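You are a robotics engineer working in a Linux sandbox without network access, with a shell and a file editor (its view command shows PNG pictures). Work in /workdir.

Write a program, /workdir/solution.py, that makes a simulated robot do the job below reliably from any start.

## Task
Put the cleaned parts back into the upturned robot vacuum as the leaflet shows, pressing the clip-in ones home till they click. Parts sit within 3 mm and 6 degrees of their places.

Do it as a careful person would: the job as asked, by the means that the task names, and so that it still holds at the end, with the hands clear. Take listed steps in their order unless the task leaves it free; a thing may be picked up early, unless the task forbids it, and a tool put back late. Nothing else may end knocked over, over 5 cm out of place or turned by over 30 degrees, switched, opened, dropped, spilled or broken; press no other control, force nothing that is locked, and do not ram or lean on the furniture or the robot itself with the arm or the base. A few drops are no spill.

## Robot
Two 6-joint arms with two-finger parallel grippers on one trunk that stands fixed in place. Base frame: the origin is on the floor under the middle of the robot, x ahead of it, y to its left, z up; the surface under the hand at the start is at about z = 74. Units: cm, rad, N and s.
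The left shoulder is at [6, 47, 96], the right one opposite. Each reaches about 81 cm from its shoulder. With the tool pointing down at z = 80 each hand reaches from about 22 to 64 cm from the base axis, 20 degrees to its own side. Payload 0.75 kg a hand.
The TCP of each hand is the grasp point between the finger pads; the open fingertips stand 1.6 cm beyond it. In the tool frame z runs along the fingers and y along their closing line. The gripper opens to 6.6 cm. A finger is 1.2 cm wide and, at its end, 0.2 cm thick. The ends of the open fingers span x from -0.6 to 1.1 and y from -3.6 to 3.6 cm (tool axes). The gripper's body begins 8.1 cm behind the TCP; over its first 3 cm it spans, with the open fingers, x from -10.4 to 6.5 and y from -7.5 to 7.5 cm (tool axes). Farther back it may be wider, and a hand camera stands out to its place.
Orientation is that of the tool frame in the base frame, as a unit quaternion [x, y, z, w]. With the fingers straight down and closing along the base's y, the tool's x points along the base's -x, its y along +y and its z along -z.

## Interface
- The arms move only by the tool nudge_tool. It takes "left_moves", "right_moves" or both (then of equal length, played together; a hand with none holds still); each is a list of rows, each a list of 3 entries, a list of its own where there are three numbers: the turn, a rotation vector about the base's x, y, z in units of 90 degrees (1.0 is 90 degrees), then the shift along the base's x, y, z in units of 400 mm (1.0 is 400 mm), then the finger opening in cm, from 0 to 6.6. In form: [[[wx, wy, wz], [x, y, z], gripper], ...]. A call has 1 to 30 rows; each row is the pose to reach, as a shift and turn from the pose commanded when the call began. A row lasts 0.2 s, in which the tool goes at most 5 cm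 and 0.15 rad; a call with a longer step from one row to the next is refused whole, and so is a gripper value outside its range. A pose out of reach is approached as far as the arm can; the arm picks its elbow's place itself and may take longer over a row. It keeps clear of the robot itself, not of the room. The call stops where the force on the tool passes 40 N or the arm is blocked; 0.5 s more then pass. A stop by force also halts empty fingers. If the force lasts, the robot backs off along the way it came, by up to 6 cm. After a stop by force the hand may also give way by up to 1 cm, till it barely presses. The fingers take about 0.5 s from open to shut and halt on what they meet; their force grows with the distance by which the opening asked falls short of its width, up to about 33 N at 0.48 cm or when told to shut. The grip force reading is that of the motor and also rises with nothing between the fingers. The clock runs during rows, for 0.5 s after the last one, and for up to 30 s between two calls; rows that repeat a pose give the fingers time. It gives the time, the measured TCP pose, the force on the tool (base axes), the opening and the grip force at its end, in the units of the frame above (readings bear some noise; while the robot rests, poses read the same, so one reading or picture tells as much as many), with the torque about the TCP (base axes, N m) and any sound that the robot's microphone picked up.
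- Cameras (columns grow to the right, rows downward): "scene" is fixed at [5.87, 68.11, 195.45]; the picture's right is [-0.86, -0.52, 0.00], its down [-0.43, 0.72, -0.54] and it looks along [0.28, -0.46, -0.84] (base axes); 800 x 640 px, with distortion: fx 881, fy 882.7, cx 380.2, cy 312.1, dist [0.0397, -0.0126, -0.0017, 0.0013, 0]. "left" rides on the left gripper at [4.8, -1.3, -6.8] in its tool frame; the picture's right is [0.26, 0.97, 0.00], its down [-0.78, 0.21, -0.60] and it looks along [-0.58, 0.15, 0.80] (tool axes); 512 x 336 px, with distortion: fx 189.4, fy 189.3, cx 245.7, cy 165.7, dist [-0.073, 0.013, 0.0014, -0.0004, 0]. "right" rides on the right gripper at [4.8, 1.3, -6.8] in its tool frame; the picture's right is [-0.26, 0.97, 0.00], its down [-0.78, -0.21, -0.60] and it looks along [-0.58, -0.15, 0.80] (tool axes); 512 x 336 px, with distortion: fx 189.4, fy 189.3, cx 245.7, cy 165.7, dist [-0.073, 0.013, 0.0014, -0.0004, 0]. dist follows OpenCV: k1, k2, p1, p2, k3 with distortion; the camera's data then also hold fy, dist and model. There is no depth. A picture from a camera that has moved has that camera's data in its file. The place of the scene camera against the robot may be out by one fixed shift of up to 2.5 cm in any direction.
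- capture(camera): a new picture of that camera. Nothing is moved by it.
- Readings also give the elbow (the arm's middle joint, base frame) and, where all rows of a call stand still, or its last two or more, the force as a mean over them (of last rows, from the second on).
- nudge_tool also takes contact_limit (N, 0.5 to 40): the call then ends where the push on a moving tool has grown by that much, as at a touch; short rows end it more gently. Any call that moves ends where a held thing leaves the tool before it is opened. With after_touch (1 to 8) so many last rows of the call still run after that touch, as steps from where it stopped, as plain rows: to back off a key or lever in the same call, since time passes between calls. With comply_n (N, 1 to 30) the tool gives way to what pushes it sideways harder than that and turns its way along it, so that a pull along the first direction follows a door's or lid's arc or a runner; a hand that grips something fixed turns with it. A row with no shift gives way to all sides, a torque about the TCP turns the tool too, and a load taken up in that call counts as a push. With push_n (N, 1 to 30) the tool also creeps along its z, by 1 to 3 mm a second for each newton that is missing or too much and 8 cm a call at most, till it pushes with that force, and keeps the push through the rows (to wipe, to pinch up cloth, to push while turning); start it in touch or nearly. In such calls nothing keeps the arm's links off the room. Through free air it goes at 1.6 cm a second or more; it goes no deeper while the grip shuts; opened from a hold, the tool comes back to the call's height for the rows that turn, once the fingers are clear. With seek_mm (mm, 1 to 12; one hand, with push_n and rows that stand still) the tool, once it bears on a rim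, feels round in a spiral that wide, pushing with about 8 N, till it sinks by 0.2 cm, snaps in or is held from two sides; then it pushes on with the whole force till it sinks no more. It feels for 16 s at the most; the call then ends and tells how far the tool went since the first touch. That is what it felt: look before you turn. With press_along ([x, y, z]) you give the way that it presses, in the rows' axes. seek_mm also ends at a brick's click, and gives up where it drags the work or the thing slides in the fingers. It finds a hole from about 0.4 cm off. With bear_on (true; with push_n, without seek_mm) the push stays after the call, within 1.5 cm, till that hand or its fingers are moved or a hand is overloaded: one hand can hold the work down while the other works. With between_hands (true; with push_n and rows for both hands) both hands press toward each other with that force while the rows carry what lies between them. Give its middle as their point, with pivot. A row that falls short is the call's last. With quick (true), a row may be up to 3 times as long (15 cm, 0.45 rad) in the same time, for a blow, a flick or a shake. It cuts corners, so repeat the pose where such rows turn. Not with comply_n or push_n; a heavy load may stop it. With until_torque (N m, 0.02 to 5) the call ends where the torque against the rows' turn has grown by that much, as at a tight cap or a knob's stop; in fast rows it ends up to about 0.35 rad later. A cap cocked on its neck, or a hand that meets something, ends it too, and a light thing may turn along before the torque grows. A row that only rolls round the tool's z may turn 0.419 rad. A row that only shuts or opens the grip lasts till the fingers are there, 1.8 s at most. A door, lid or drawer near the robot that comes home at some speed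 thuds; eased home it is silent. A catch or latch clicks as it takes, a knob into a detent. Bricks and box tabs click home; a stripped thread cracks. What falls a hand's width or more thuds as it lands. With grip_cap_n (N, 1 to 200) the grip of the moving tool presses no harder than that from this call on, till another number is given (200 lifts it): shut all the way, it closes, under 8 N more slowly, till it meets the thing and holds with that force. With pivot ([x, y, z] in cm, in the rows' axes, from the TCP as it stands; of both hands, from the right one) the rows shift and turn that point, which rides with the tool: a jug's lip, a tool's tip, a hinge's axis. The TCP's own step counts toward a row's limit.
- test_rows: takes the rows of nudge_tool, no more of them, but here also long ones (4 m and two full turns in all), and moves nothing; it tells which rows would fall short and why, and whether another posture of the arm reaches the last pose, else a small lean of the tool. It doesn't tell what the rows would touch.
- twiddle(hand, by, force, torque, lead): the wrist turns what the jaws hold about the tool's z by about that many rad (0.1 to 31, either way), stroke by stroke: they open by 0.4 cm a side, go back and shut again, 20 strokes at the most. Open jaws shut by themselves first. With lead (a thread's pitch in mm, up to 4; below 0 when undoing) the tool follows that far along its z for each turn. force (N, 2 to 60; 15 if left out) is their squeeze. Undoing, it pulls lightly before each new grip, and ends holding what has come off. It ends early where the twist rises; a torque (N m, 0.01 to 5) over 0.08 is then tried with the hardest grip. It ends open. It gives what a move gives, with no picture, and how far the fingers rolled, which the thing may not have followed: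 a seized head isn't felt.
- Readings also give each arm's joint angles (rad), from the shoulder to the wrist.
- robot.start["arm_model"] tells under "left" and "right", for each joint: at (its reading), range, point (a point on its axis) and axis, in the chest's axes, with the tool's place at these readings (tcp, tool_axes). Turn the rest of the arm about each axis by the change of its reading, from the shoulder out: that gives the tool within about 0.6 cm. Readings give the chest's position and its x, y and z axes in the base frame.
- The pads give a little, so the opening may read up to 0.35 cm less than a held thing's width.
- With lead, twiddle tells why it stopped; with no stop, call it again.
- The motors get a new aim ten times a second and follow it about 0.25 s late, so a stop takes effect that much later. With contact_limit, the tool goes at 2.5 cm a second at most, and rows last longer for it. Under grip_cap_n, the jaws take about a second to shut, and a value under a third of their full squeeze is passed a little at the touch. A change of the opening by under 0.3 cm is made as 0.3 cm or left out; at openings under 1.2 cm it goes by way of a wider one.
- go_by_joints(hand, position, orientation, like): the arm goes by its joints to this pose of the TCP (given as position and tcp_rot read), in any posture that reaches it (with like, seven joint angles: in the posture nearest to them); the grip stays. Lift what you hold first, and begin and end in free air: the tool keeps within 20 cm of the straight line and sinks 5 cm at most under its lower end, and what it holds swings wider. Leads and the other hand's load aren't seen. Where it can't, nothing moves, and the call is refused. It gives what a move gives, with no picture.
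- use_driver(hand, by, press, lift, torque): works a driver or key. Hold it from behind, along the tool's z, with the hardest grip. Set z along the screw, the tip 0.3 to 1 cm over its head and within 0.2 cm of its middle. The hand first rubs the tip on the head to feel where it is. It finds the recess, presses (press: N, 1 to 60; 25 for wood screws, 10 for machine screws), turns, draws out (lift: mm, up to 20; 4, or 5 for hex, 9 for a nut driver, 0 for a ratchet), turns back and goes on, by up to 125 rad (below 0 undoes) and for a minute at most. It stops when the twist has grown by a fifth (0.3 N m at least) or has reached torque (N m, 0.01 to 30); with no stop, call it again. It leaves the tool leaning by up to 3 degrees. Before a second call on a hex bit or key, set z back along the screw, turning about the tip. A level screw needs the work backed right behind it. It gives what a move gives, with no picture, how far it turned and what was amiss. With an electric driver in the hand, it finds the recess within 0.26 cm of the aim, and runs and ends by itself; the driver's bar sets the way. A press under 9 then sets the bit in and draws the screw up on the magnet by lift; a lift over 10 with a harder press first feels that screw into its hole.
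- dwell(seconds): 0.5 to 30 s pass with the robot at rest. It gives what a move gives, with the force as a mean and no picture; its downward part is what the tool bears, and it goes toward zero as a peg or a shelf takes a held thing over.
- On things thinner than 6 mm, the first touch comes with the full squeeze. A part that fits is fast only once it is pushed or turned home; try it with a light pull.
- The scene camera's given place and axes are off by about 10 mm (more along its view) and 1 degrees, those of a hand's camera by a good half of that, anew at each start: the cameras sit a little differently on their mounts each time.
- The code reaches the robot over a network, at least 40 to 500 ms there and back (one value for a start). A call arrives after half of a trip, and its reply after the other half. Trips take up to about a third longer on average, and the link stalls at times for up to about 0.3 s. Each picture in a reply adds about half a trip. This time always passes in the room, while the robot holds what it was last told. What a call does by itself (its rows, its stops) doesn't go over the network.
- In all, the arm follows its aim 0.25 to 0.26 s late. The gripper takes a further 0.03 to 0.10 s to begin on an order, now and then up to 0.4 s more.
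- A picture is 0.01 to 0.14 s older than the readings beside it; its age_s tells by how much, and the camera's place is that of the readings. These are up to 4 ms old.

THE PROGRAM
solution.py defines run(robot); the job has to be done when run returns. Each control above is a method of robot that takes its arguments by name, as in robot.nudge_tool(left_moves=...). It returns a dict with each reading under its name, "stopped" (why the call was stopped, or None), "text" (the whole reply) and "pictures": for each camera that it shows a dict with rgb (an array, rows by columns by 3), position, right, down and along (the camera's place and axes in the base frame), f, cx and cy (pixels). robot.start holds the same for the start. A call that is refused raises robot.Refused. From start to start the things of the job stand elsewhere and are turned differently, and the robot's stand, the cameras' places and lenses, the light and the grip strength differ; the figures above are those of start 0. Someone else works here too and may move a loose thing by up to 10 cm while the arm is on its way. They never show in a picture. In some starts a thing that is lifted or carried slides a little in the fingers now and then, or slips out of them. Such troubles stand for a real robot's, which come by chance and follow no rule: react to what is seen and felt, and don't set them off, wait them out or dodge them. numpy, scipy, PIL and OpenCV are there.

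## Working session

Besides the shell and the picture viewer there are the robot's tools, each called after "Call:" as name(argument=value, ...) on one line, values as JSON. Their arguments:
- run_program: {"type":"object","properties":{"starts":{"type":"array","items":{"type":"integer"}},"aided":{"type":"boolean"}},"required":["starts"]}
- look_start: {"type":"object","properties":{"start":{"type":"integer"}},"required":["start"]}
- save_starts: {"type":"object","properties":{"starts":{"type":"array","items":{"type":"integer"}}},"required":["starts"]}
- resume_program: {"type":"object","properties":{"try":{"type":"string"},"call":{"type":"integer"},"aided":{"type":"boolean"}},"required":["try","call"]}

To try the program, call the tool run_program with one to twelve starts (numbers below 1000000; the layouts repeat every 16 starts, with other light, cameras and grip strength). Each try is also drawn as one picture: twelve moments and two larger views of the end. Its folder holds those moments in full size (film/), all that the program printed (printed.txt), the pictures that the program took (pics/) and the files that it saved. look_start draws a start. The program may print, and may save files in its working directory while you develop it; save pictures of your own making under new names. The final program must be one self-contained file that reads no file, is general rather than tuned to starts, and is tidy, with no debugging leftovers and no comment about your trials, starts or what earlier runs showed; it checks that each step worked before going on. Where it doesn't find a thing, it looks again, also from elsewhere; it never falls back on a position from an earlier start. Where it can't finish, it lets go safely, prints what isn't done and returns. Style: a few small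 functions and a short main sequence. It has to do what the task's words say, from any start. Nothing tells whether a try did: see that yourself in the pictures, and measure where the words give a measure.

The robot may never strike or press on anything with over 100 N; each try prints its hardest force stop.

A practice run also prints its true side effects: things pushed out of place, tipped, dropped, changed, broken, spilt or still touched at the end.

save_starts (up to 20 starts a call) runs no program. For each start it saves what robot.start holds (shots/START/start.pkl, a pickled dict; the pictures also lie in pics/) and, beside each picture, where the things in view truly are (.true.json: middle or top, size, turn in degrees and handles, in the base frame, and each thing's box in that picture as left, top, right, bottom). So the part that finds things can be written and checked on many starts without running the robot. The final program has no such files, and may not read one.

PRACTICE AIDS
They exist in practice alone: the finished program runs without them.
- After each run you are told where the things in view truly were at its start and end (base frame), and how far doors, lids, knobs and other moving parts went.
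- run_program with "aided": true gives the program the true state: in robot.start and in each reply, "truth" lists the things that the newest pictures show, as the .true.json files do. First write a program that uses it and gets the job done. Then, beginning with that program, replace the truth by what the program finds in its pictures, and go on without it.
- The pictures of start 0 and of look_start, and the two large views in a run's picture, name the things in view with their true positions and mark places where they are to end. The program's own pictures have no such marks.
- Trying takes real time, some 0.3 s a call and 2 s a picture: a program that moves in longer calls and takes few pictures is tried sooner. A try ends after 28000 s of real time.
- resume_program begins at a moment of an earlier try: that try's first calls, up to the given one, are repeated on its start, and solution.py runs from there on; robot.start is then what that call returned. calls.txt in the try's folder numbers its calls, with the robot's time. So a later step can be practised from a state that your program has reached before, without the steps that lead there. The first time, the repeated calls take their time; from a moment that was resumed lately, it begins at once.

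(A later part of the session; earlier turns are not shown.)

```bash
cd /workdir; cat src/c_robot_model.py src/d_deck.py
```

```text
# ---------------------------------------------------------------- the robot's build

SHOULDER = {"left": np.array([6.0, 47.0, 96.0]), "right": np.array([6.0, -47.0, 96.0])}
MIRROR = {"left": -1, "right": 1}
UPPER_ARM, FOREARM, HAND, BEND = 30.58, 30.0, 19.97, 0.196
TIP = 1.6                       # the fingertips stand this far beyond the TCP
WIDE = 6.6
DOWN = pose(turn=np.diag([-1.0, 1.0, -1.0]))


def about(axis, angle):
    """Rotation matrices about y (1) or z (2) for an array of angles."""
    R, i, j = np.zeros(np.shape(angle) + (3, 3)), (axis + 1) % 3, (axis + 2) % 3
    R[..., axis, axis], R[..., i, i], R[..., j, j] = 1, np.cos(angle), np.cos(angle)
    R[..., j, i], R[..., i, j] = np.sin(angle), -np.sin(angle)
    return R


def links(side, q):
    """Elbow, wrist and tool pose for joint angles (one set or many)."""
    s, (waist, shoulder, elbow, roll, wrist, turn) = MIRROR[side], np.moveaxis(q, -1, 0)
    base = about(2, s * waist)
    forearm = base @ about(1, shoulder + elbow)
    knee = SHOULDER[side] + UPPER_ARM * (base @ about(1, shoulder + BEND))[..., 2]
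    centre = knee + FOREARM * forearm[..., 2]
    T = np.zeros(np.shape(waist) + (4, 4))
    T[..., :3, :3] = forearm @ about(2, s * roll) @ about(1, wrist) @ about(2, s * turn)
    T[..., :3, 3], T[..., 3, 3] = centre + HAND * T[..., :3, 2], 1
    return knee, centre, T


def forward(side, q):
    return links(side, q)[2]


def inverse(side, T):
    """Joint angles for tool poses (one or many), elbow up and wrist bent down."""
    w = T[..., :3, 3] - HAND * T[..., :3, 2] - SHOULDER[side]
    far = np.clip(np.linalg.norm(w, axis=-1), 5, UPPER_ARM + FOREARM)
    waist, slope = np.arctan2(w[..., 1], w[..., 0]), np.arctan2(np.hypot(w[..., 0], w[..., 1]), w[..., 2])
    upper = slope - np.arccos(np.clip((UPPER_ARM ** 2 + far ** 2 - FOREARM ** 2) / (2 * UPPER_ARM * far), -1, 1))
    lower = slope + np.arccos(np.clip((FOREARM ** 2 + far ** 2 - UPPER_ARM ** 2) / (2 * FOREARM * far), -1, 1))
    M, s = np.swapaxes(about(2, waist) @ about(1, lower), -1, -2) @ T[..., :3, :3], MIRROR[side]
    return np.stack([s * waist, upper - BEND, lower - upper + BEND, s * np.arctan2(M[..., 1, 2], M[..., 0, 2]),
                     np.arccos(np.clip(M[..., 2, 2], -1, 1)), s * np.arctan2(M[..., 2, 1], -M[..., 2, 0])], -1)


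def jacobian(side, q):
    """Shift and turn of the tool, in the base's axes, for each radian of each joint."""
    here, moved = forward(side, q), forward(side, q + 1e-5 * np.eye(6))
    return np.array([np.r_[(T - here)[:3, 3], untwist(T @ inv(here))[3:]] for T in moved]).T * 1e5


def nominal_mount(side):
    s = MIRROR[side]
    u, _, v = np.linalg.svd(np.array([[-0.26 * s, 0.97, 0], [-0.78, -0.21 * s, -0.6], [-0.58, -0.15 * s, 0.8]]).T)
    return pose([4.8, 1.3 * s, -6.8], u @ v)


def finger_edges(opening):
    """The edges of the fingertips, by which a hand camera learns where it sits."""
    shape, h = Shape(0.2), opening / 2
    for k in (-1, 1):
        a, b, c, d = np.array([(-0.16, h, TIP), (0.82, h, TIP), (-0.16, h + 0.19, TIP), (0.82, h + 0.19, TIP)]) * [1, k, 1]
        A, B, C, D = np.array([(-1.57, h + 0.38, -2.4), (1.62, h + 0.38, -2.4),
                               (-0.7, h + 1.26, -0.9), (1.32, h + 1.26, -0.9)]) * [1, k, 1]
        outer, near, far = unit(np.cross([d - c, B - b, A - a], [D - c, D - b, C - a]))
        inner, outer, near, far = -k * Y, outer * np.sign(outer[1] * k), near * np.sign(near[0]), -far * np.sign(far[0])
        for u, v, n1, n2, kind in [(a, b, inner, Z, ROUND), (a, A, inner, far, ROUND), (d, D, outer, near, ROUND),
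                                   (b, B, inner, near, SOLID), (c, C, outer, far, ROUND)]:
            shape.line(u, v, n1, n2, 0, kind, BLACK)
        tip = np.array([a, b, c, d])
        shape.hull(np.r_[tip, tip + 1.8 * (np.array([A, B, C, D]) - tip)], 0.06)
    return shape


def finger_lumps(opening):
    """What the fingers hide from the hand camera."""
    shape = Shape()
    blade = [(-0.25, 0, TIP), (0.77, 0, TIP), (-0.25, 0.2, TIP), (0.77, 0.2, TIP),
             (-2.9, 0.4, -6), (2.2, 0.6, -6), (1.75, 2.2, -3), (-1.95, 2.2, -3), (-1.65, 0.35, -2.4)]
    root = [(1.75, 0.4, -1.9), (1.75, 2.2, -1.9), (2.35, 0.4, -3.5), (2.95, 2.3, -3.5), (2.35, 0.4, -7),
            (2.95, 2.3, -7), (-2.25, 0.4, -7), (-2.25, 2.3, -7), (-2.25, 2.2, -2)]
    for k in (-1, 1):
        for points in (blade, root):
            shape.hull((np.array(points) + [0, opening / 2, 0]) * [1, k, 1])
    return shape


# ---------------------------------------------------------------- the vacuum and its parts

TABLE, DECK_HEIGHT = 74.0, 7.0
ON_SIDE = pose((-2.7, 0, 1.6)) @ spin(Y, 90)


def deck_shape():
    """The upturned vacuum. Its frame lies on the deck, with y toward the dust cassette's bay."""
    s = Shape(0.4)
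    for half, y in ((6.11, both(2.91, 9.28)), (7.11, both(1.49, -1.15)), (7.11, both(1.49, 2.11)), (3.71, both(2.01, -7.01))):
        s.patch(both(half), y, 0, HOLLOW)
    s.ring(pose((0, -12.4, 0)), 1.66, 0, 0, MARK, HOLLOW).ring(pose(), 15.15, 0, 0, MARK, PALE)
    s.patch((7.2, 10.05), (6.2, 10.03), 0, WHITE)
    for k in (-1, 1):
        s.patch(both(1.71, 11.3 * k), both(4.01, 0.48), 0, HOLLOW).patch(both(0.37, 8 * k), both(1.21, 0.48), 0, HOLLOW)
        s.patch(both(0.79, 12.39 * k), both(0.49, -5.9), 0.05, HOLLOW).patch(both(0.685, 3.6 * k), both(0.99, -12.2), 0.05, ANY)
        s.drum(pose((9.02 * k, -9.69, 0)), 0.27, (0, 0.88), 0.1, ANY, rims=(1,))
    return s


def slab(x, y, z, radius, tone, kind=SOLID):
    return Shape().box(both(x), both(y), (0, z), radius, tone, kind)


def plate_on_plug(plate, plug, tone):
    return slab(*plug, 0.8, 0.05, tone, ROUND).box(both(plate[0]), both(plate[1]), (0.8, 1), 0.05, tone, ROUND)


def window(shape, x, y, z, kind, tone, face=Z):
    """The four edges round an opening."""
    for (a, b), normal in zip([((x[0], y[0]), (x[1], y[0])), ((x[0], y[1]), (x[1], y[1])),
                               ((x[0], y[0]), (x[0], y[1])), ((x[1], y[0]), (x[1], y[1]))], (Y, -Y, X, -X)):
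        shape.line((*a, z), (*b, z), face, normal, 0, kind, tone)
    return shape


def roller_shape(tone):
    s = Shape().drum(pose((0, 0, 1.4)) @ spin(Y, 90), 1.31, both(6.23), 0, tone, rims=())
    return s.box((-7, -6.23), both(1.39), (0, 2.8), 0.2, DARK).box((6.23, 7), both(1.39), (0, 2.8), 0.2, DARK)


def guard_shape():
    s = Shape(0.35).box(both(8.5), both(3.8), (0.78, 1.8), 0.04, YELLOW, ROUND)
    s.lumps.clear()
    window(s, both(6.03), both(3.23), 1.8, ROUND, YELLOW).box(both(6.2), both(0.39), (1.4, 2.4), 0.04, YELLOW, ROUND)
    for k in (-1, 1):
        s.line((-7.3, 3.23 * k, 0.78), (7.3, 3.23 * k, 0.78), -Z, -k * Y, 0, ROUND, YELLOW)
        s.block(both(8.5), both(0.28, 3.52 * k), (0.78, 1.8), 0.04).block(both(0.6, 7.9 * k), both(3.8), (0.78, 1.8), 0.04)
        s.block(both(1.2, 7.23 * k), both(3.8), (1.55, 1.8), 0.04).box(both(0.27, 8 * k), both(1.1), (0, 0.78), 0.03, DARK, ROUND)
    return s


def cassette_shape():
    s = slab(6, 2.8, 4, 0.04, STEEL)
    s.lumps.clear()
    for k in (-1, 1):
        window(s, both(2.82, 2.93 * k), both(2.53), 4, SOLID, STEEL)
        s.block(both(6), both(0.135, 2.665 * k), (0, 4), 0.04).block(both(0.125, 5.875 * k), both(2.8), (0, 4), 0.04)
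    return s.block(both(0.11), both(2.8), (0, 4), 0.04).block(both(6), both(2.8), (0, 0.25), 0.04)


def wheel_shape():
    axle = pose((0, 0, 2.8)) @ spin(Y, 90)
    s = slab(1.62, 3.91, 3, 0.22, DARK).drum(axle, 2.6, both(0.95), 0.4, DARK)
    return s.ring(axle, 1.71, 0.95, 0, MARK, WHITE).ring(axle, 1.71, -0.95, 0, MARK, WHITE, -1)


def caster_shape():
    return Shape(0.15).drum(pose(), 1.52, (0, 2.35), 0.15, PALE).drum(pose((0, 0, 2.28)) @ spin(Y, 90), 1.11, both(0.92), 0.7, DARK)


def brush_shape():
    s = Shape(0.15).drum(pose(), 1.09, (0, 1.65), 0.08, ORANGE)
    for k in (-1, 1):
        s.drum(pose((0, 0, 1)) @ spin(Y, 90 * k), 0.24, (1, 2.2), 0.05, ORANGE, rims=(1,))
        a, b, c, d = [(k * x, y, 1.12) for x, y in ((2.2, -0.08), (4.6, -0.45), (4.6, 0.45), (2.2, 0.08))]
        s.line(a, b, Z, -Y, 0, MARK, DARK).line(b, c, Z, k * X, 0, MARK, DARK).line(c, d, Z, Y, 0, MARK, DARK)
        s.block(both(1.2, 3.4 * k), both(0.3), (1, 1.1), 0.03)
    return s


class Grasp:
    """The tool's pose in a part's frame, the part's width there, and how much worse than the best grasp it is."""

    def __init__(self, tool, width, cost):
        self.tool, self.width, self.cost = tool, width, cost
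        self.opening, self.release = min(WIDE, width + 1.8), min(WIDE, width + 0.8)


def pinches(turns, points, width, cost=0.0, pitches=steps(55, 5), past=None):
    """Grasps that close along y, turned by turns. The fingertips end at the point's height, or so far past the point."""
    grasps = []
    for turn, point, pitch in [(t + flip, p, a) for t in turns for flip in (0, 180) for p in points for a in pitches]:
        raised = 0.49 * abs(np.sin(np.radians(pitch))) if past is None else 0
        tool = pose(np.add(point, raised * Z)) @ spin(Z, turn) @ spin(Y, pitch) @ DOWN @ pose((-0.33, 0, (past or 0) - TIP))
        grasps.append(Grasp(tool, width, cost + 0.3 * np.hypot(*point[:2])))
    return grasps


class Kind:
    """A kind of part. Its frame lies in the middle of its underside, as it is to sit in the vacuum.

    usual is the share of its edges that a picture shows as a rule, and blob the patch of it that has its tone."""

    def __init__(self, name, shape, size, tone, usual, grasps, turns=(0, 180), rests=(pose(),), blob=None):
        self.name, self.shape, self.size, self.tone, self.usual = name, shape, np.array(size), tone, usual
        self.grasps, self.turns, self.rests, self.blob = grasps, turns, rests, blob

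    def doubt(self, rest):
        """The turns that a part may have against its footprint."""
        if self.blob is not None:
            return range(0, 180, 12)
        sides = np.abs(rest[:2, :3]) @ self.size
        return [a + b for a in (-8, 0, 8) for b in range(0, 180 if rest[2, 2] > 0.5 else 360, 90 if np.ptp(sides) < 2.5 else 180)]


def along(offsets, height):
    return [(x, 0, height) for x in offsets]


def filter_grasps():
    return pinches([0], [(0, 0, 0.55)], 4.6) + pinches([90], [(0, 0, 0.55)], 5.2, 0.3)


DECK = deck_shape()
CASING = Shape().drum(pose(), 15.5, (-DECK_HEIGHT, -0.03), 0, ANY)
BATTERY = Kind("battery pack", slab(3.6, 1.9, 2.03, 0.3, BLUE).patch(both(2.53), both(1.22), 2.05, WHITE), (7.2, 3.8, 2), BLUE, 0.8,
               pinches([0], along((0, -1.5, 1.5), 0.95), 3.8))
COVER = Kind("battery cover", plate_on_plug((4.2, 2.5), (3.6, 1.9), DARK), (8.4, 5, 1), DARK, 0.85,
             pinches([0], along((0, -2, 2), 0.45), 5))
GREEN_ROLLER, RED_ROLLER = (Kind(name + " roller", roller_shape(tone), (14, 2.8, 2.8), tone, 0.7,
                                 pinches([0], along((0, -2, 2), 0.9), 2.6)) for name, tone in (("green", GREEN), ("red", RED)))
GUARD = Kind("roller guard", guard_shape(), (17, 7.6, 2.4), YELLOW, 0.7, pinches([0], along((0, -2, 2), 1.5), 0.8))
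CASSETTE = Kind("dust cassette", cassette_shape(), (12, 5.6, 4), STEEL, 0.6,
                pinches([0], along((0, -2, 2, -4, 4), 2.4), 5.6) + pinches([90], [(0, 0, 2.7)], 0.25, 0.5, steps(45, 5)), turns=(0,))
FOAM = Kind("foam filter", slab(2.6, 2.3, 1.3, 0.08, DARK), (5.2, 4.6, 1.3), DARK, 0.85, filter_grasps())
PLEATED = Kind("pleated filter", window(slab(2.6, 2.3, 1.4, 0.05, TEAL), both(2.31), both(2), 1.4, MARK, TEAL), (5.2, 4.6, 1.4), TEAL, 0.65,
               filter_grasps())
LID = Kind("cassette lid", plate_on_plug((6, 2.8), (5.6, 2.4), STEEL), (12, 5.6, 1), STEEL, 0.75,
           pinches([0], along((0, -2, 2, -4, 4), 0.45), 5.6))
BRUSH = Kind("side brush", brush_shape(), (9.2, 2.2, 1.7), ORANGE, 0.75, pinches([0, -25, 25], [(0, 0, 0.5)], 2.2), blob=(2.2, 2.2))
CASTER = Kind("swivel caster", caster_shape(), (3.1, 3.1, 3.4), DARK, 0.6, pinches(range(0, 180, 30), [(0, 0, 1.2)], 3.1), blob=(2, 2))
WHEEL = Kind("wheel unit", wheel_shape(), (3.2, 7.8, 5.4), DARK, 0.8,
             pinches([90], [(0, 0, 3.4)], 1.9) + pinches([0], [(0, 0, 3.6)], 4.95, 0.5, steps(100, 5), past=0.4),
             rests=(pose(), ON_SIDE))



class Step:
    """One of the leaflet's steps: the part, and where its underside is to sit on the deck (or in another part).

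    It meets the rim of its bay so far above that seat, and is let go so far above it. It is pressed home at a point of its top."""

    def __init__(self, kind, seat, rim, release, press=None, within=None):
        self.kind, self.seat, self.rim, self.release, self.press, self.within = kind, pose(seat), rim, release, press, within


STEPS = [Step(BATTERY, (0, -7.01, -2.8), 2.8, 2.05, (0, 0, 2)),
         Step(COVER, (0, -7.01, -0.8), 0.8, 0.48, (0, 0, 1)),
         Step(GREEN_ROLLER, (0, 2.11, -2.2), 2.2, 1.45, (0, 0, 2.7)),
         Step(RED_ROLLER, (0, -1.15, -2.2), 2.2, 1.45, (0, 0, 2.7)),
         Step(GUARD, (0, 0.48, -0.8), 0.8, 0.1, (0, 0, 2.4)),
         Step(CASSETTE, (0, 9.28, -3.5), 3.5, 1.3, (0, 0, 4)),
         Step(FOAM, (2.93, 0, 0.25), 3.75, 3.33, within=CASSETTE),
         Step(PLEATED, (2.93, 0, 1.55), 2.45, 2.03, within=CASSETTE),
         Step(LID, (0, 0, 3.2), 0.8, 0.48, (0, 0, 1), within=CASSETTE),
         Step(CASTER, (0, -12.4, -1.5), 1.5, 0.45, (0, 0, 3.4)),
         *(Step(WHEEL, (x, 0.48, -3), 3, 0.3, (0, 0, 5.4)) for x in (11.3, -11.3)),
         *(Step(BRUSH, (x, -9.69, 0), 0.88, 0.1, (0, 0, 1.65)) for x in (9.02, -9.02))]
```

```bash
cd /workdir; cat src/f_calibrate.py src/g_plan.py src/h_arm.py
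```

```text
# ---------------------------------------------------------------- calibration

MOUNT_PLAY = loose((0.6, 0.6, 0.8), 0.5)
JOINT_PLAY = np.radians([1.2, 0.7, 0.7, 2.5, 1.2, 2.5])


def fit_mount(side, shots):
    """Where a hand camera sits on its gripper, from pictures of the fingers: the pose and its information."""
    shifts = lattice(steps(2.0, 0.2), steps(1.6, 0.2), steps(2.4, 0.3))
    shots = [(picture, finger_edges(opening)) for picture, opening in shots]
    for picture, _ in shots:
        picture.place, picture.blocks = nominal_mount(side), []
    score = np.mean([picture.sweep(shape, pose(), shifts, 7) for picture, shape in shots], axis=0)
    score -= 0.003 * (shifts ** 2 @ np.diag(MOUNT_PLAY)[:3])
    best = []
    for _ in range(5):
        start = shifts[score.argmax()]
        score[np.linalg.norm(shifts - start, axis=1) < 0.5] = 0
        best.append([picture.fit(shape, pose(), MOUNT_PLAY, (), (8, 5, 3, 2), pose(start)) for picture, shape in shots])
    fits = max(best, key=lambda fits: sum(fit.quality for fit in fits))
    if np.mean([fit.quality for fit in fits]) < 0.45:
        raise Trouble(f"the {side} camera does not show its fingers")
    info = sum(fit.info for fit in fits) + MOUNT_PLAY
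    off = np.linalg.solve(info, sum((fit.info + MOUNT_PLAY) @ untwist(fit.place) for fit in fits))
    return inv(twist(off)) @ nominal_mount(side), info


def whitener(info, shift, turn):
    """A matrix that scales a pose's error to its standard deviations, with a floor under them."""
    return np.linalg.cholesky(np.linalg.inv(np.linalg.inv(info + loose(30, 60)) + np.linalg.inv(loose(shift, turn)))).T


def fit_arms(mounts, views, deck):
    """The joints' zero errors, the cameras' mounts and the deck's place that explain all views of the deck.

    A view is (side, joint readings, the deck as the camera has it, that fit's information)."""
    sides = list(mounts)
    scales = [whitener(info, 0.03, 0.08) for *_, info in views]
    holds = [whitener(mounts[side][1], 0.04, 0.15) for side in sides]

    def unpack(x):
        arms = {side: (x[4 + 12 * k:][:6], inv(twist(x[10 + 12 * k:][:6])) @ mounts[side][0]) for k, side in enumerate(sides)}
        return arms, deck @ twist(np.r_[x[:3], 0, 0, x[3]])

    def errors(x):
        arms, place = unpack(x)
        seen = [scale @ untwist(inv(T) @ inv(forward(side, q + arms[side][0]) @ arms[side][1]) @ place)
                for (side, q, T, _), scale in zip(views, scales)]
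        seen = [e / (1 + (e @ e) / 40) ** 0.4 for e in seen]
        held = [np.r_[x[4 + 12 * k:][:6] / JOINT_PLAY, hold @ x[10 + 12 * k:][:6]] for k, hold in enumerate(holds)]
        return np.concatenate(seen + held + [x[:4] / [5, 5, 0.15, 0.2]])

    found = least_squares(errors, np.zeros(4 + 12 * len(sides)), x_scale="jac")
    return *unpack(found.x), np.linalg.norm(found.fun[:6 * len(views)].reshape(-1, 6), axis=1)


def find_deck(arm):
    """Look ahead of the robot for the vacuum, from more places and for more turns if need be."""
    for turns in (steps(15, 5), steps(180, 6)):
        for x, y in ((42, -4), (52, -4), (42, 10), (42, -18)):
            arm.travel(arm.facing((x, y, TABLE + DECK_HEIGHT), 32, pitch=5 if x < 50 else 20))
            picture = arm.look()
            guess = pose((x, y, TABLE + DECK_HEIGHT)) @ spin(Z, -90)
            fit = picture.search(DECK, guess, loose(2, 5), 16, turns, tries=6)
            fit = picture.fit(DECK, fit.place, loose(2, 5), (), (8, 5, 3, 2))
            if fit.quality > 0.6 and fit.amount > 100:
                return pose((*fit.place[:2, 3], TABLE + DECK_HEIGHT)) @ spin(Z, heading(fit.place))
    raise Trouble("the vacuum is nowhere to be seen")


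def calibrate(arms):
    """Learn each camera's mount and each joint's zero error from views of the deck. Gives the deck's place."""
    mounts, views, deck = {}, [], None
    for arm in arms:
        shots = []
        for opening in (WIDE, 4.4, 2.2):
            arm.grip(opening, 3)
            shots.append((arm.look(), arm.width))
        mounts[arm.side] = fit_mount(arm.side, shots)
        arm.mount = mounts[arm.side][0]
        arm.park()
    for arm in arms:
        deck = find_deck(arm) if deck is None else deck
        target = deck[:3, 3] + 4 * unit((SHOULDER[arm.side] - deck[:3, 3]) * [1, 1, 0])
        for roll, pitch, turn in ((0, 0, 0), (20, 25, -60), (-20, 10, -125), (0, -15, -30), (-20, 25, 60), (20, 10, 125), (0, 35, 20)):
            choices = [arm.facing(target, far, roll, pitch + more, turn) for more in (0, 10, 20, 30) for far in (22, 27)]
            choices = [T for T in choices if strain(arm.side, T) < 7 and apply(T, TIP * Z)[2] > CRUISE - 3]
            if choices:
                arm.travel(choices[0])
                picture = arm.look()
                fit = picture.search(DECK, deck, loose(2, 5), 5, steps(8, 4))
                fit = picture.fit(DECK, fit.place, loose(2, 5), (), (6, 4, 3, 2))
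                if fit.quality > 0.55:
                    views.append((arm.side, arm.q, inv(picture.place) @ fit.place, fit.info))
        arm.park()
    found, deck, errors = fit_arms(mounts, views, deck)
    for arm in arms:
        arm.zero, arm.mount = found[arm.side]
        if sum(view[0] == arm.side and error < 5 for view, error in zip(views, errors)) < 3:
            raise Trouble(f"the {arm.side} arm could not be calibrated")
    return deck


# ---------------------------------------------------------------- choosing grasps and routes

LIMITS = np.array([(-2.2, -1.6, 0.55, -1.7, 0.3, -2.9), (2.2, 1.18, 2.7, 1.7, 2.1, 2.9)])
EASY = np.array([(-1.8, -1.0, 1.0, -0.8, 0.7, -2.4), (1.8, 0.85, 2.4, 0.8, 1.8, 2.4)])
STAND = Shape().block((-40, 17.7), both(70), (60, 82.4))
for shoulder in SHOULDER.values():
    STAND.drum(pose(shoulder), 9.5, (-20, 0), 0, ANY)
HULL = Shape().drum(pose(), 16.2, (-DECK_HEIGHT, 0.05), 0, ANY)
BODY = np.r_[lattice((-0.5, 3.3), np.linspace(-7.4, 7.4, 5), (-8, -11)), lattice((-8.3, -4.5), (-3.3, 0, 3.3), (-8.3, -11)),
             lattice((-10.4,), (-3, 0, 3), (-11, -14)), lattice((6.4,), (-3, 0, 3), (-7.5, -9)), lattice((4.8,), (-3, 0, 3), (-6.2,)),
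             lattice((-4, 4), (-4, 4), (-15, -20))]


def finger_points(openings):
    cuts = [(TIP, -0.2, 0.85, 0.2), (0.9, -0.45, 1.0, 0.5), (0.1, -0.7, 1.15, 0.85), (-0.9, -1.05, 1.35, 1.3),
            (-2.4, -1.6, 1.8, 2.0), (-4, -2.2, 2.9, 2.3), (-6.5, -2.9, 2.9, 2.3)]
    shut = np.array([(x, k * (y + 1e-6), z) for z, x0, x1, thick in cuts for x in (x0, x1) for y in (0, thick) for k in (-1, 1)])
    return shut + np.multiply.outer(openings, np.sign(shut) * Y / 2)


def strain(side, T):
    """How awkward tool poses are for an arm and its camera; infinite where it can't take them."""
    q = inverse(side, T)
    over = np.maximum((q - EASY[1]) / (LIMITS[1] - EASY[1]), (q - EASY[0]) / (LIMITS[0] - EASY[0])).clip(0)
    tilt = np.degrees(np.arccos(np.clip(-T[..., 2, 2], -1, 1)))
    sight = np.degrees(np.arcsin(np.clip(T[..., 2, :3] @ unit(np.array([4.5, 0, -8.4])), -1, 1)))
    cost = 3 * (over ** 2).sum(-1) + (tilt / 40) ** 2 + (np.maximum(50 - sight, 0) / 30) ** 2
    lowest = T[..., 2, 3] + (T[..., 2, :3] @ BODY.T).min(-1)
    return np.where((over.max(-1) < 1) & (tilt < 58) & (lowest > TABLE + 0.5), cost, np.inf)


def clearance(points, obstacles):
    """For each set of points, the least room to the table, the robot's stand and the obstacles (shape, place)."""
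    room = np.minimum(points[..., 2] - TABLE, STAND.room(points))
    for shape, place in obstacles:
        local = apply(inv(place), points)
        near = np.linalg.norm(local, axis=-1) < shape.extent() + 3
        room[near] = np.minimum(room[near], shape.room(local[near]))
    return room.min(-1)


def crowding(tools, openings, obstacles):
    """A cost for the hand at these poses and on its way down to them; infinite where it would hit something."""
    fingers, body = ((points @ np.swapaxes(tools[:, :3, :3], 1, 2) + tools[:, None, :3, 3]) for points in (finger_points(openings), BODY))
    near = clearance(np.concatenate([fingers, fingers + 1.5 * Z, fingers + 3 * Z], 1), obstacles)
    far = clearance(body, obstacles)
    return np.where((near < 0.03) | (far < 0.5), np.inf, 4 * (0.3 - near).clip(0) + 0.5 * (2 - far).clip(0))


def reach_costs(kind, places):
    """For each place of the part (rows), the cost of holding it there with each arm and grasp (columns)."""
    tools = np.array(places)[:, None] @ np.array([grasp.tool for grasp in kind.grasps])
    above = tools + (pose(5 * Z) - pose())
    return np.hstack([strain(side, tools) + np.where(np.isfinite(strain(side, above)), 0, np.inf) for side in SHOULDER])


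def plan_route(kind, start, goals, spots, obstacles, shunned=()):
    """The cheapest way to one of the goals, if need be with stops at spots: a list of (side, grasp, place to put it)."""
    holds = [(side, grasp) for side in SHOULDER for grasp in kind.grasps]
    places = [start, *goals, *spots]
    cost = reach_costs(kind, places) + [grasp.cost / 2 for _, grasp in holds]
    cost[0] += [3 * sum(side == s and apart(grasp.tool, g.tool)[1] < 20 for s, g in shunned) for side, grasp in holds]
    checked = set()
    for _ in range(150):
        route = cheapest_route(cost, len(goals), 3 if spots else 1)
        fresh = {place for leg in route for place in leg[::2]} - checked
        if not fresh:
            return [(*holds[hold], places[to]) for _, hold, to in route]
        for place in fresh:
            usable = np.flatnonzero(np.isfinite(cost[place]))
            grasps = [holds[hold][1] for hold in usable]
            openings = [grasp.release if 0 < place <= len(goals) else grasp.opening for grasp in grasps]
            cost[place, usable] += crowding(places[place] @ np.array([grasp.tool for grasp in grasps]), openings, obstacles)
        checked |= fresh
    return []


def cheapest_route(cost, goals, legs):
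    """Legs (from, hold, to) from place 0 to one of the next so many places."""
    left, choices, route, at = np.r_[np.inf, np.zeros(goals), np.full(len(cost) - goals - 1, np.inf)], [], [], 0
    for _ in range(legs):
        onward = cost + left[:, None]
        total = cost + onward.min(0) + 5
        choices.append((total.min(1) < left, total.argmin(1), onward.argmin(0)))
        left = np.minimum(left, total.min(1))
    for better, hold, to in choices[::-1]:
        if better[at]:
            route.append((at, hold[at], to[hold[at]]))
            at = route[-1][2]
    return route


# ---------------------------------------------------------------- moving an arm

PLAY = np.radians([0.33, 0.7, 0.5, 0.2, 0.12, 0.2])     # friction lets a joint trail its command by about this much
STIFFNESS = np.array([43, 265, 227, 10, 50, 10]) * 100  # N cm for each radian
CRUISE = 87.5                                           # what a hand carries travels above this height
NOISE = np.random.default_rng(0).normal(size=(1500, 3))


class Arm:
    """One arm with its camera. Its tool pose is the true one: the readings with the joints' zero errors added."""

    def __init__(self, robot, side):
        self.robot, self.side, self.opening, self.clicks, self.parked = robot, side, WIDE, 0, False
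        self.zero, self.mount = np.zeros(6), nominal_mount(side)
        self.play, self.slack, self.way = PLAY.copy(), np.zeros(6), np.zeros(6)
        self.whites = [table_white(robot.start["pictures"][side]["rgb"])]
        self.read(robot.start)

    @property
    def tool(self):
        return forward(self.side, self.q + self.zero)

    @property
    def aim(self):
        """The joint angles that are being commanded."""
        return self.q + self.slack

    def read(self, reply):
        turn = forward(self.side, np.delete(reply[self.side + "_joint angles"], 2))[:3, :3]
        self.q = inverse(self.side, pose(reply[self.side + "_position"], turn))
        self.width, self.force = reply[self.side + "_gripper_width"], np.array(reply[self.side + "_ft_force"])

    def rows(self, begin, poses):
        return [[list(untwist(T @ inv(begin))[3:] / (np.pi / 2)), list((T - begin)[:3, 3] / 40), float(self.opening)] for T in poses]

    def send(self, poses, **options):
        """Command these poses, one a row. Tells whether all rows were run."""
        before, begin = self.q, forward(self.side, self.aim)
        poses, self.parked = [begin, *poses], False
        for first in range(0, len(poses) - 1, 20):
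            reply = self.robot.nudge_tool(**{self.side + "_moves": self.rows(poses[first], poses[first + 1:first + 21])}, **options)
            self.read(reply)
            self.clicks += "click" in reply["text"]
            if reply["stopped"] or any("out of reach" in key for key in reply):
                self.slack = np.zeros(6)
                return False
        commands = inverse(self.side, np.array([begin, begin, *poses]))
        self.learn(self.q - before, commands[-1] - self.q, commands[-1] - commands[-4])
        return True

    def learn(self, moved, slack, last):
        """Keep track of where each joint's command lies within its play."""
        sure = np.abs(moved) > np.radians(0.15)
        way = np.sign(np.where(np.abs(moved).max() > 0.06, last, moved))
        turned = sure & (way == -self.way) & (np.abs(moved).max() < 0.03)
        self.play = np.clip(self.play + turned * 0.25 * (slack * way - self.play), 0.5 * PLAY, 1.5 * PLAY)
        stuck = np.abs(slack) > self.play + np.radians(0.08)
        self.slack = np.where(sure, way * self.play, np.clip(slack, -self.play, self.play) - stuck * np.sign(slack) * np.radians(0.06))
        self.way = np.where(sure, way, self.way)

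    def follow(self, stops, pace=3.0, **options):
        """Go through these true joint angles, taking up each joint's play where it starts or turns back."""
        here, slack, path = self.q + self.zero, self.slack, [self.aim]
        for stop in stops:
            slack = np.where(np.abs(stop - here) > np.radians(0.05), np.sign(stop - here) * self.play, slack)
            begin, end, here = path[-1], stop - self.zero + slack, stop
            poses = forward(self.side, np.linspace(begin, end, 9))
            far, turn = np.max([apart(a, b) for a, b in zip(poses, poses[1:])], axis=0) * 8
            path += list(np.linspace(begin, end, 1 + int(np.ceil(max(far / pace, turn / (2.4 * pace), 1e-6))))[1:])
        return self.send(forward(self.side, np.array(path[1:] + path[-1:])), **options)

    def slide(self, goal, pace=2.0, **options):
        """Go to a pose nearby in a straight line."""
        begin = self.tool
        n = 1 + int(apart(begin, goal)[0] / pace)
        return self.follow([inverse(self.side, begin @ twist(untwist(inv(begin) @ goal) * k / n)) for k in range(1, n + 1)], pace, **options)

    def travel(self, goal, load=np.zeros((0, 3))):
        """Go up, over and down to a pose. load holds points of what the hand carries, in the tool's frame."""
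        points = np.r_[finger_points(self.opening), BODY, load]

        def lifted(T):
            return raised(T, max(0, CRUISE - apply(T, points)[:, 2].min()))

        def upward(T):
            return [raised(T, h) for h in np.linspace(0, (lifted(T) - T)[2, 3], 5)]

        begin = self.tool
        if apart(begin, goal)[0] < 4 and apart(begin, goal)[1] < 12:
            return self.slide(goal)
        ends = inverse(self.side, np.array([lifted(begin), lifted(goal)]))
        over = [lifted(T) for T in forward(self.side, np.linspace(*ends, 2 + int(np.abs(ends[1] - ends[0]).max() / 0.22)))]
        poses = upward(begin)[1:] + over[1:-1] + upward(goal)[::-1]
        poses = [T for T, last in zip(poses, [begin] + poses) if apart(T, last)[0] + apart(T, last)[1] > 0.01]
        if not self.follow(inverse(self.side, np.array(poses))):
            raise Trouble(f"the {self.side} arm was stopped on its way")

    def shift(self, by, rows=1, **options):
        """Shift the commanded pose without turning it."""
        begin = forward(self.side, self.aim)
        return self.send([pose(np.multiply(by, min(1, (k + 1) / rows))) @ begin for k in range(rows + 1)], **options)

    def command_for(self, move, point, scale):
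        """The commanded shift that, given the joints' play, moves a point of the tool by so much."""
        J = jacobian(self.side, self.q + self.zero)
        joints = np.linalg.inv(J)[:, :3]
        J[:3] += np.cross(J[3:].T, self.tool[:3, :3] @ point).T
        scale, best = np.r_[scale, np.radians([1.5, 1.5, 0.6])], np.asarray(move)
        J, wanted = J / scale[:, None], np.r_[move, 0, 0, 0] / scale
        for spread in (0.5, 0.2, 0.06, 0.02):
            tries = np.r_[[best], best + spread * NOISE]
            pull = self.slack + tries @ joints.T
            slack = np.clip(pull, -self.play, self.play)
            doubt = 0.12 * (slack - self.slack) * (np.abs(slack) > 0.7 * self.play)
            cost = (((pull - slack) @ J.T - wanted) ** 2).sum(1) + doubt ** 2 @ (J ** 2).sum(0) + ((tries - move) ** 2).sum(1)
            best = tries[cost.argmin()]
        return best

    def approach(self, goal, point=TIP * Z, side=0.05, turn=0.4):
        """Come down to a pose on a slant, so that no joint has to turn back at the end.

        Commanded turns are coarse, so it may take a few goes till the attitude is right."""
        back = Z + 0.3 * unit(np.cross(Z, goal[:3, 3] - SHOULDER[self.side]))
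        for _ in range(4):
            self.follow([inverse(self.side, pose(k * back) @ goal) for k in (1.9, 1.3, 0.7)], 1.0)
            off = np.degrees(untwist(goal @ inv(self.tool))[3:])
            if np.hypot(*off[:2]) < 1.2 and abs(off[2]) < turn:
                break
        self.settle(pose(0.25 * back) @ goal, point, 0.15, 0.2, 1)
        return self.settle(goal, point, side)

    def settle(self, goal, point=TIP * Z, side=0.05, height=0.13, tries=7):
        """Bring a point of the tool's frame to its place by plain shifts, which the arm makes finely."""
        scale = np.array([side, side, height])
        for _ in range(tries):
            off = apply(goal, point) - apply(self.tool, point)
            if np.all(np.abs(off) < scale):
                return True
            if not self.shift(self.command_for(off, point, scale), 1 + int(np.linalg.norm(off) / 0.7)):
                break
        return False

    def lower(self, goal, point=TIP * Z, give=0.6):
        """Lower a point of the tool to its place, or until something bears it. Tells how far above the place it is."""
        wound, begin = 0.0, apply(self.tool, point)[2]
        for _ in range(25):
            off = apply(goal, point) - apply(self.tool, point)
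            if off[2] > -0.05 or wound > give:
                break
            step = max(off[2] - 0.03, -0.3 if begin - apply(self.tool, point)[2] < 0.7 else -0.5)
            move = np.r_[np.clip(off[:2], -0.15, 0.15), step]
            if not self.shift(self.command_for(move, point, np.array([0.05, 0.05, 0.1])) if wound < 0.15 else min(step, -0.2) * Z):
                break
            short = off[2] - (apply(goal, point) - apply(self.tool, point))[2] - (step if wound < 0.15 else min(step, -0.2))
            wound = max(0.0, wound + short - 0.03)
        above = (apply(self.tool, point) - apply(goal, point))[2]
        if wound > 0.25:
            self.shift(wound * Z)
        return above

    def lean(self, force):
        """Change the command by as much as makes the soft joints push with this much more force."""
        J, begin = jacobian(self.side, self.q + self.zero), forward(self.side, self.aim)
        x = J @ (J[:3].T @ force / STIFFNESS)
        n = 2 + int(np.linalg.norm(x[:3]) / 0.5 + np.linalg.norm(x[3:]) / 0.05)
        shares = [*np.linspace(0, 1, n)[1:], 1]
        return self.send([pose((begin[:3, 3] + k * x[:3]), twist(k * x)[:3, :3] @ begin[:3, :3]) for k in shares])

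    def grip(self, opening, rows=4, **options):
        self.opening = opening
        self.shift(np.zeros(3), rows - 1, **options)

    def look(self):
        data = self.robot.capture(camera=self.side)["pictures"][self.side]
        self.whites.append(table_white(data["rgb"]))
        picture = Picture(data, np.percentile(self.whites[:25], 65, axis=0), self.tool @ self.mount)
        picture.blocks = [(finger_lumps(self.width), self.tool, 0.1)]
        return picture

    def facing(self, target, distance, roll=0, pitch=0, turn=0):
        """The tool pose that shows the target above the fingers, leaning against the arm's own plane."""
        way = np.asarray(target) - SHOULDER[self.side]
        T = spin(Z, np.degrees(np.arctan2(way[1], way[0]))) @ spin(X, roll) @ spin(Y, -pitch) @ DOWN @ spin(Z, turn)
        return pose(target - apply(T @ self.mount, distance * unit(np.array([0, -0.4, 1])))) @ T

    def park(self):
        if not self.parked:
            self.travel(pose((33, -48 * MIRROR[self.side], 99)) @ DOWN)
        self.parked = True
```

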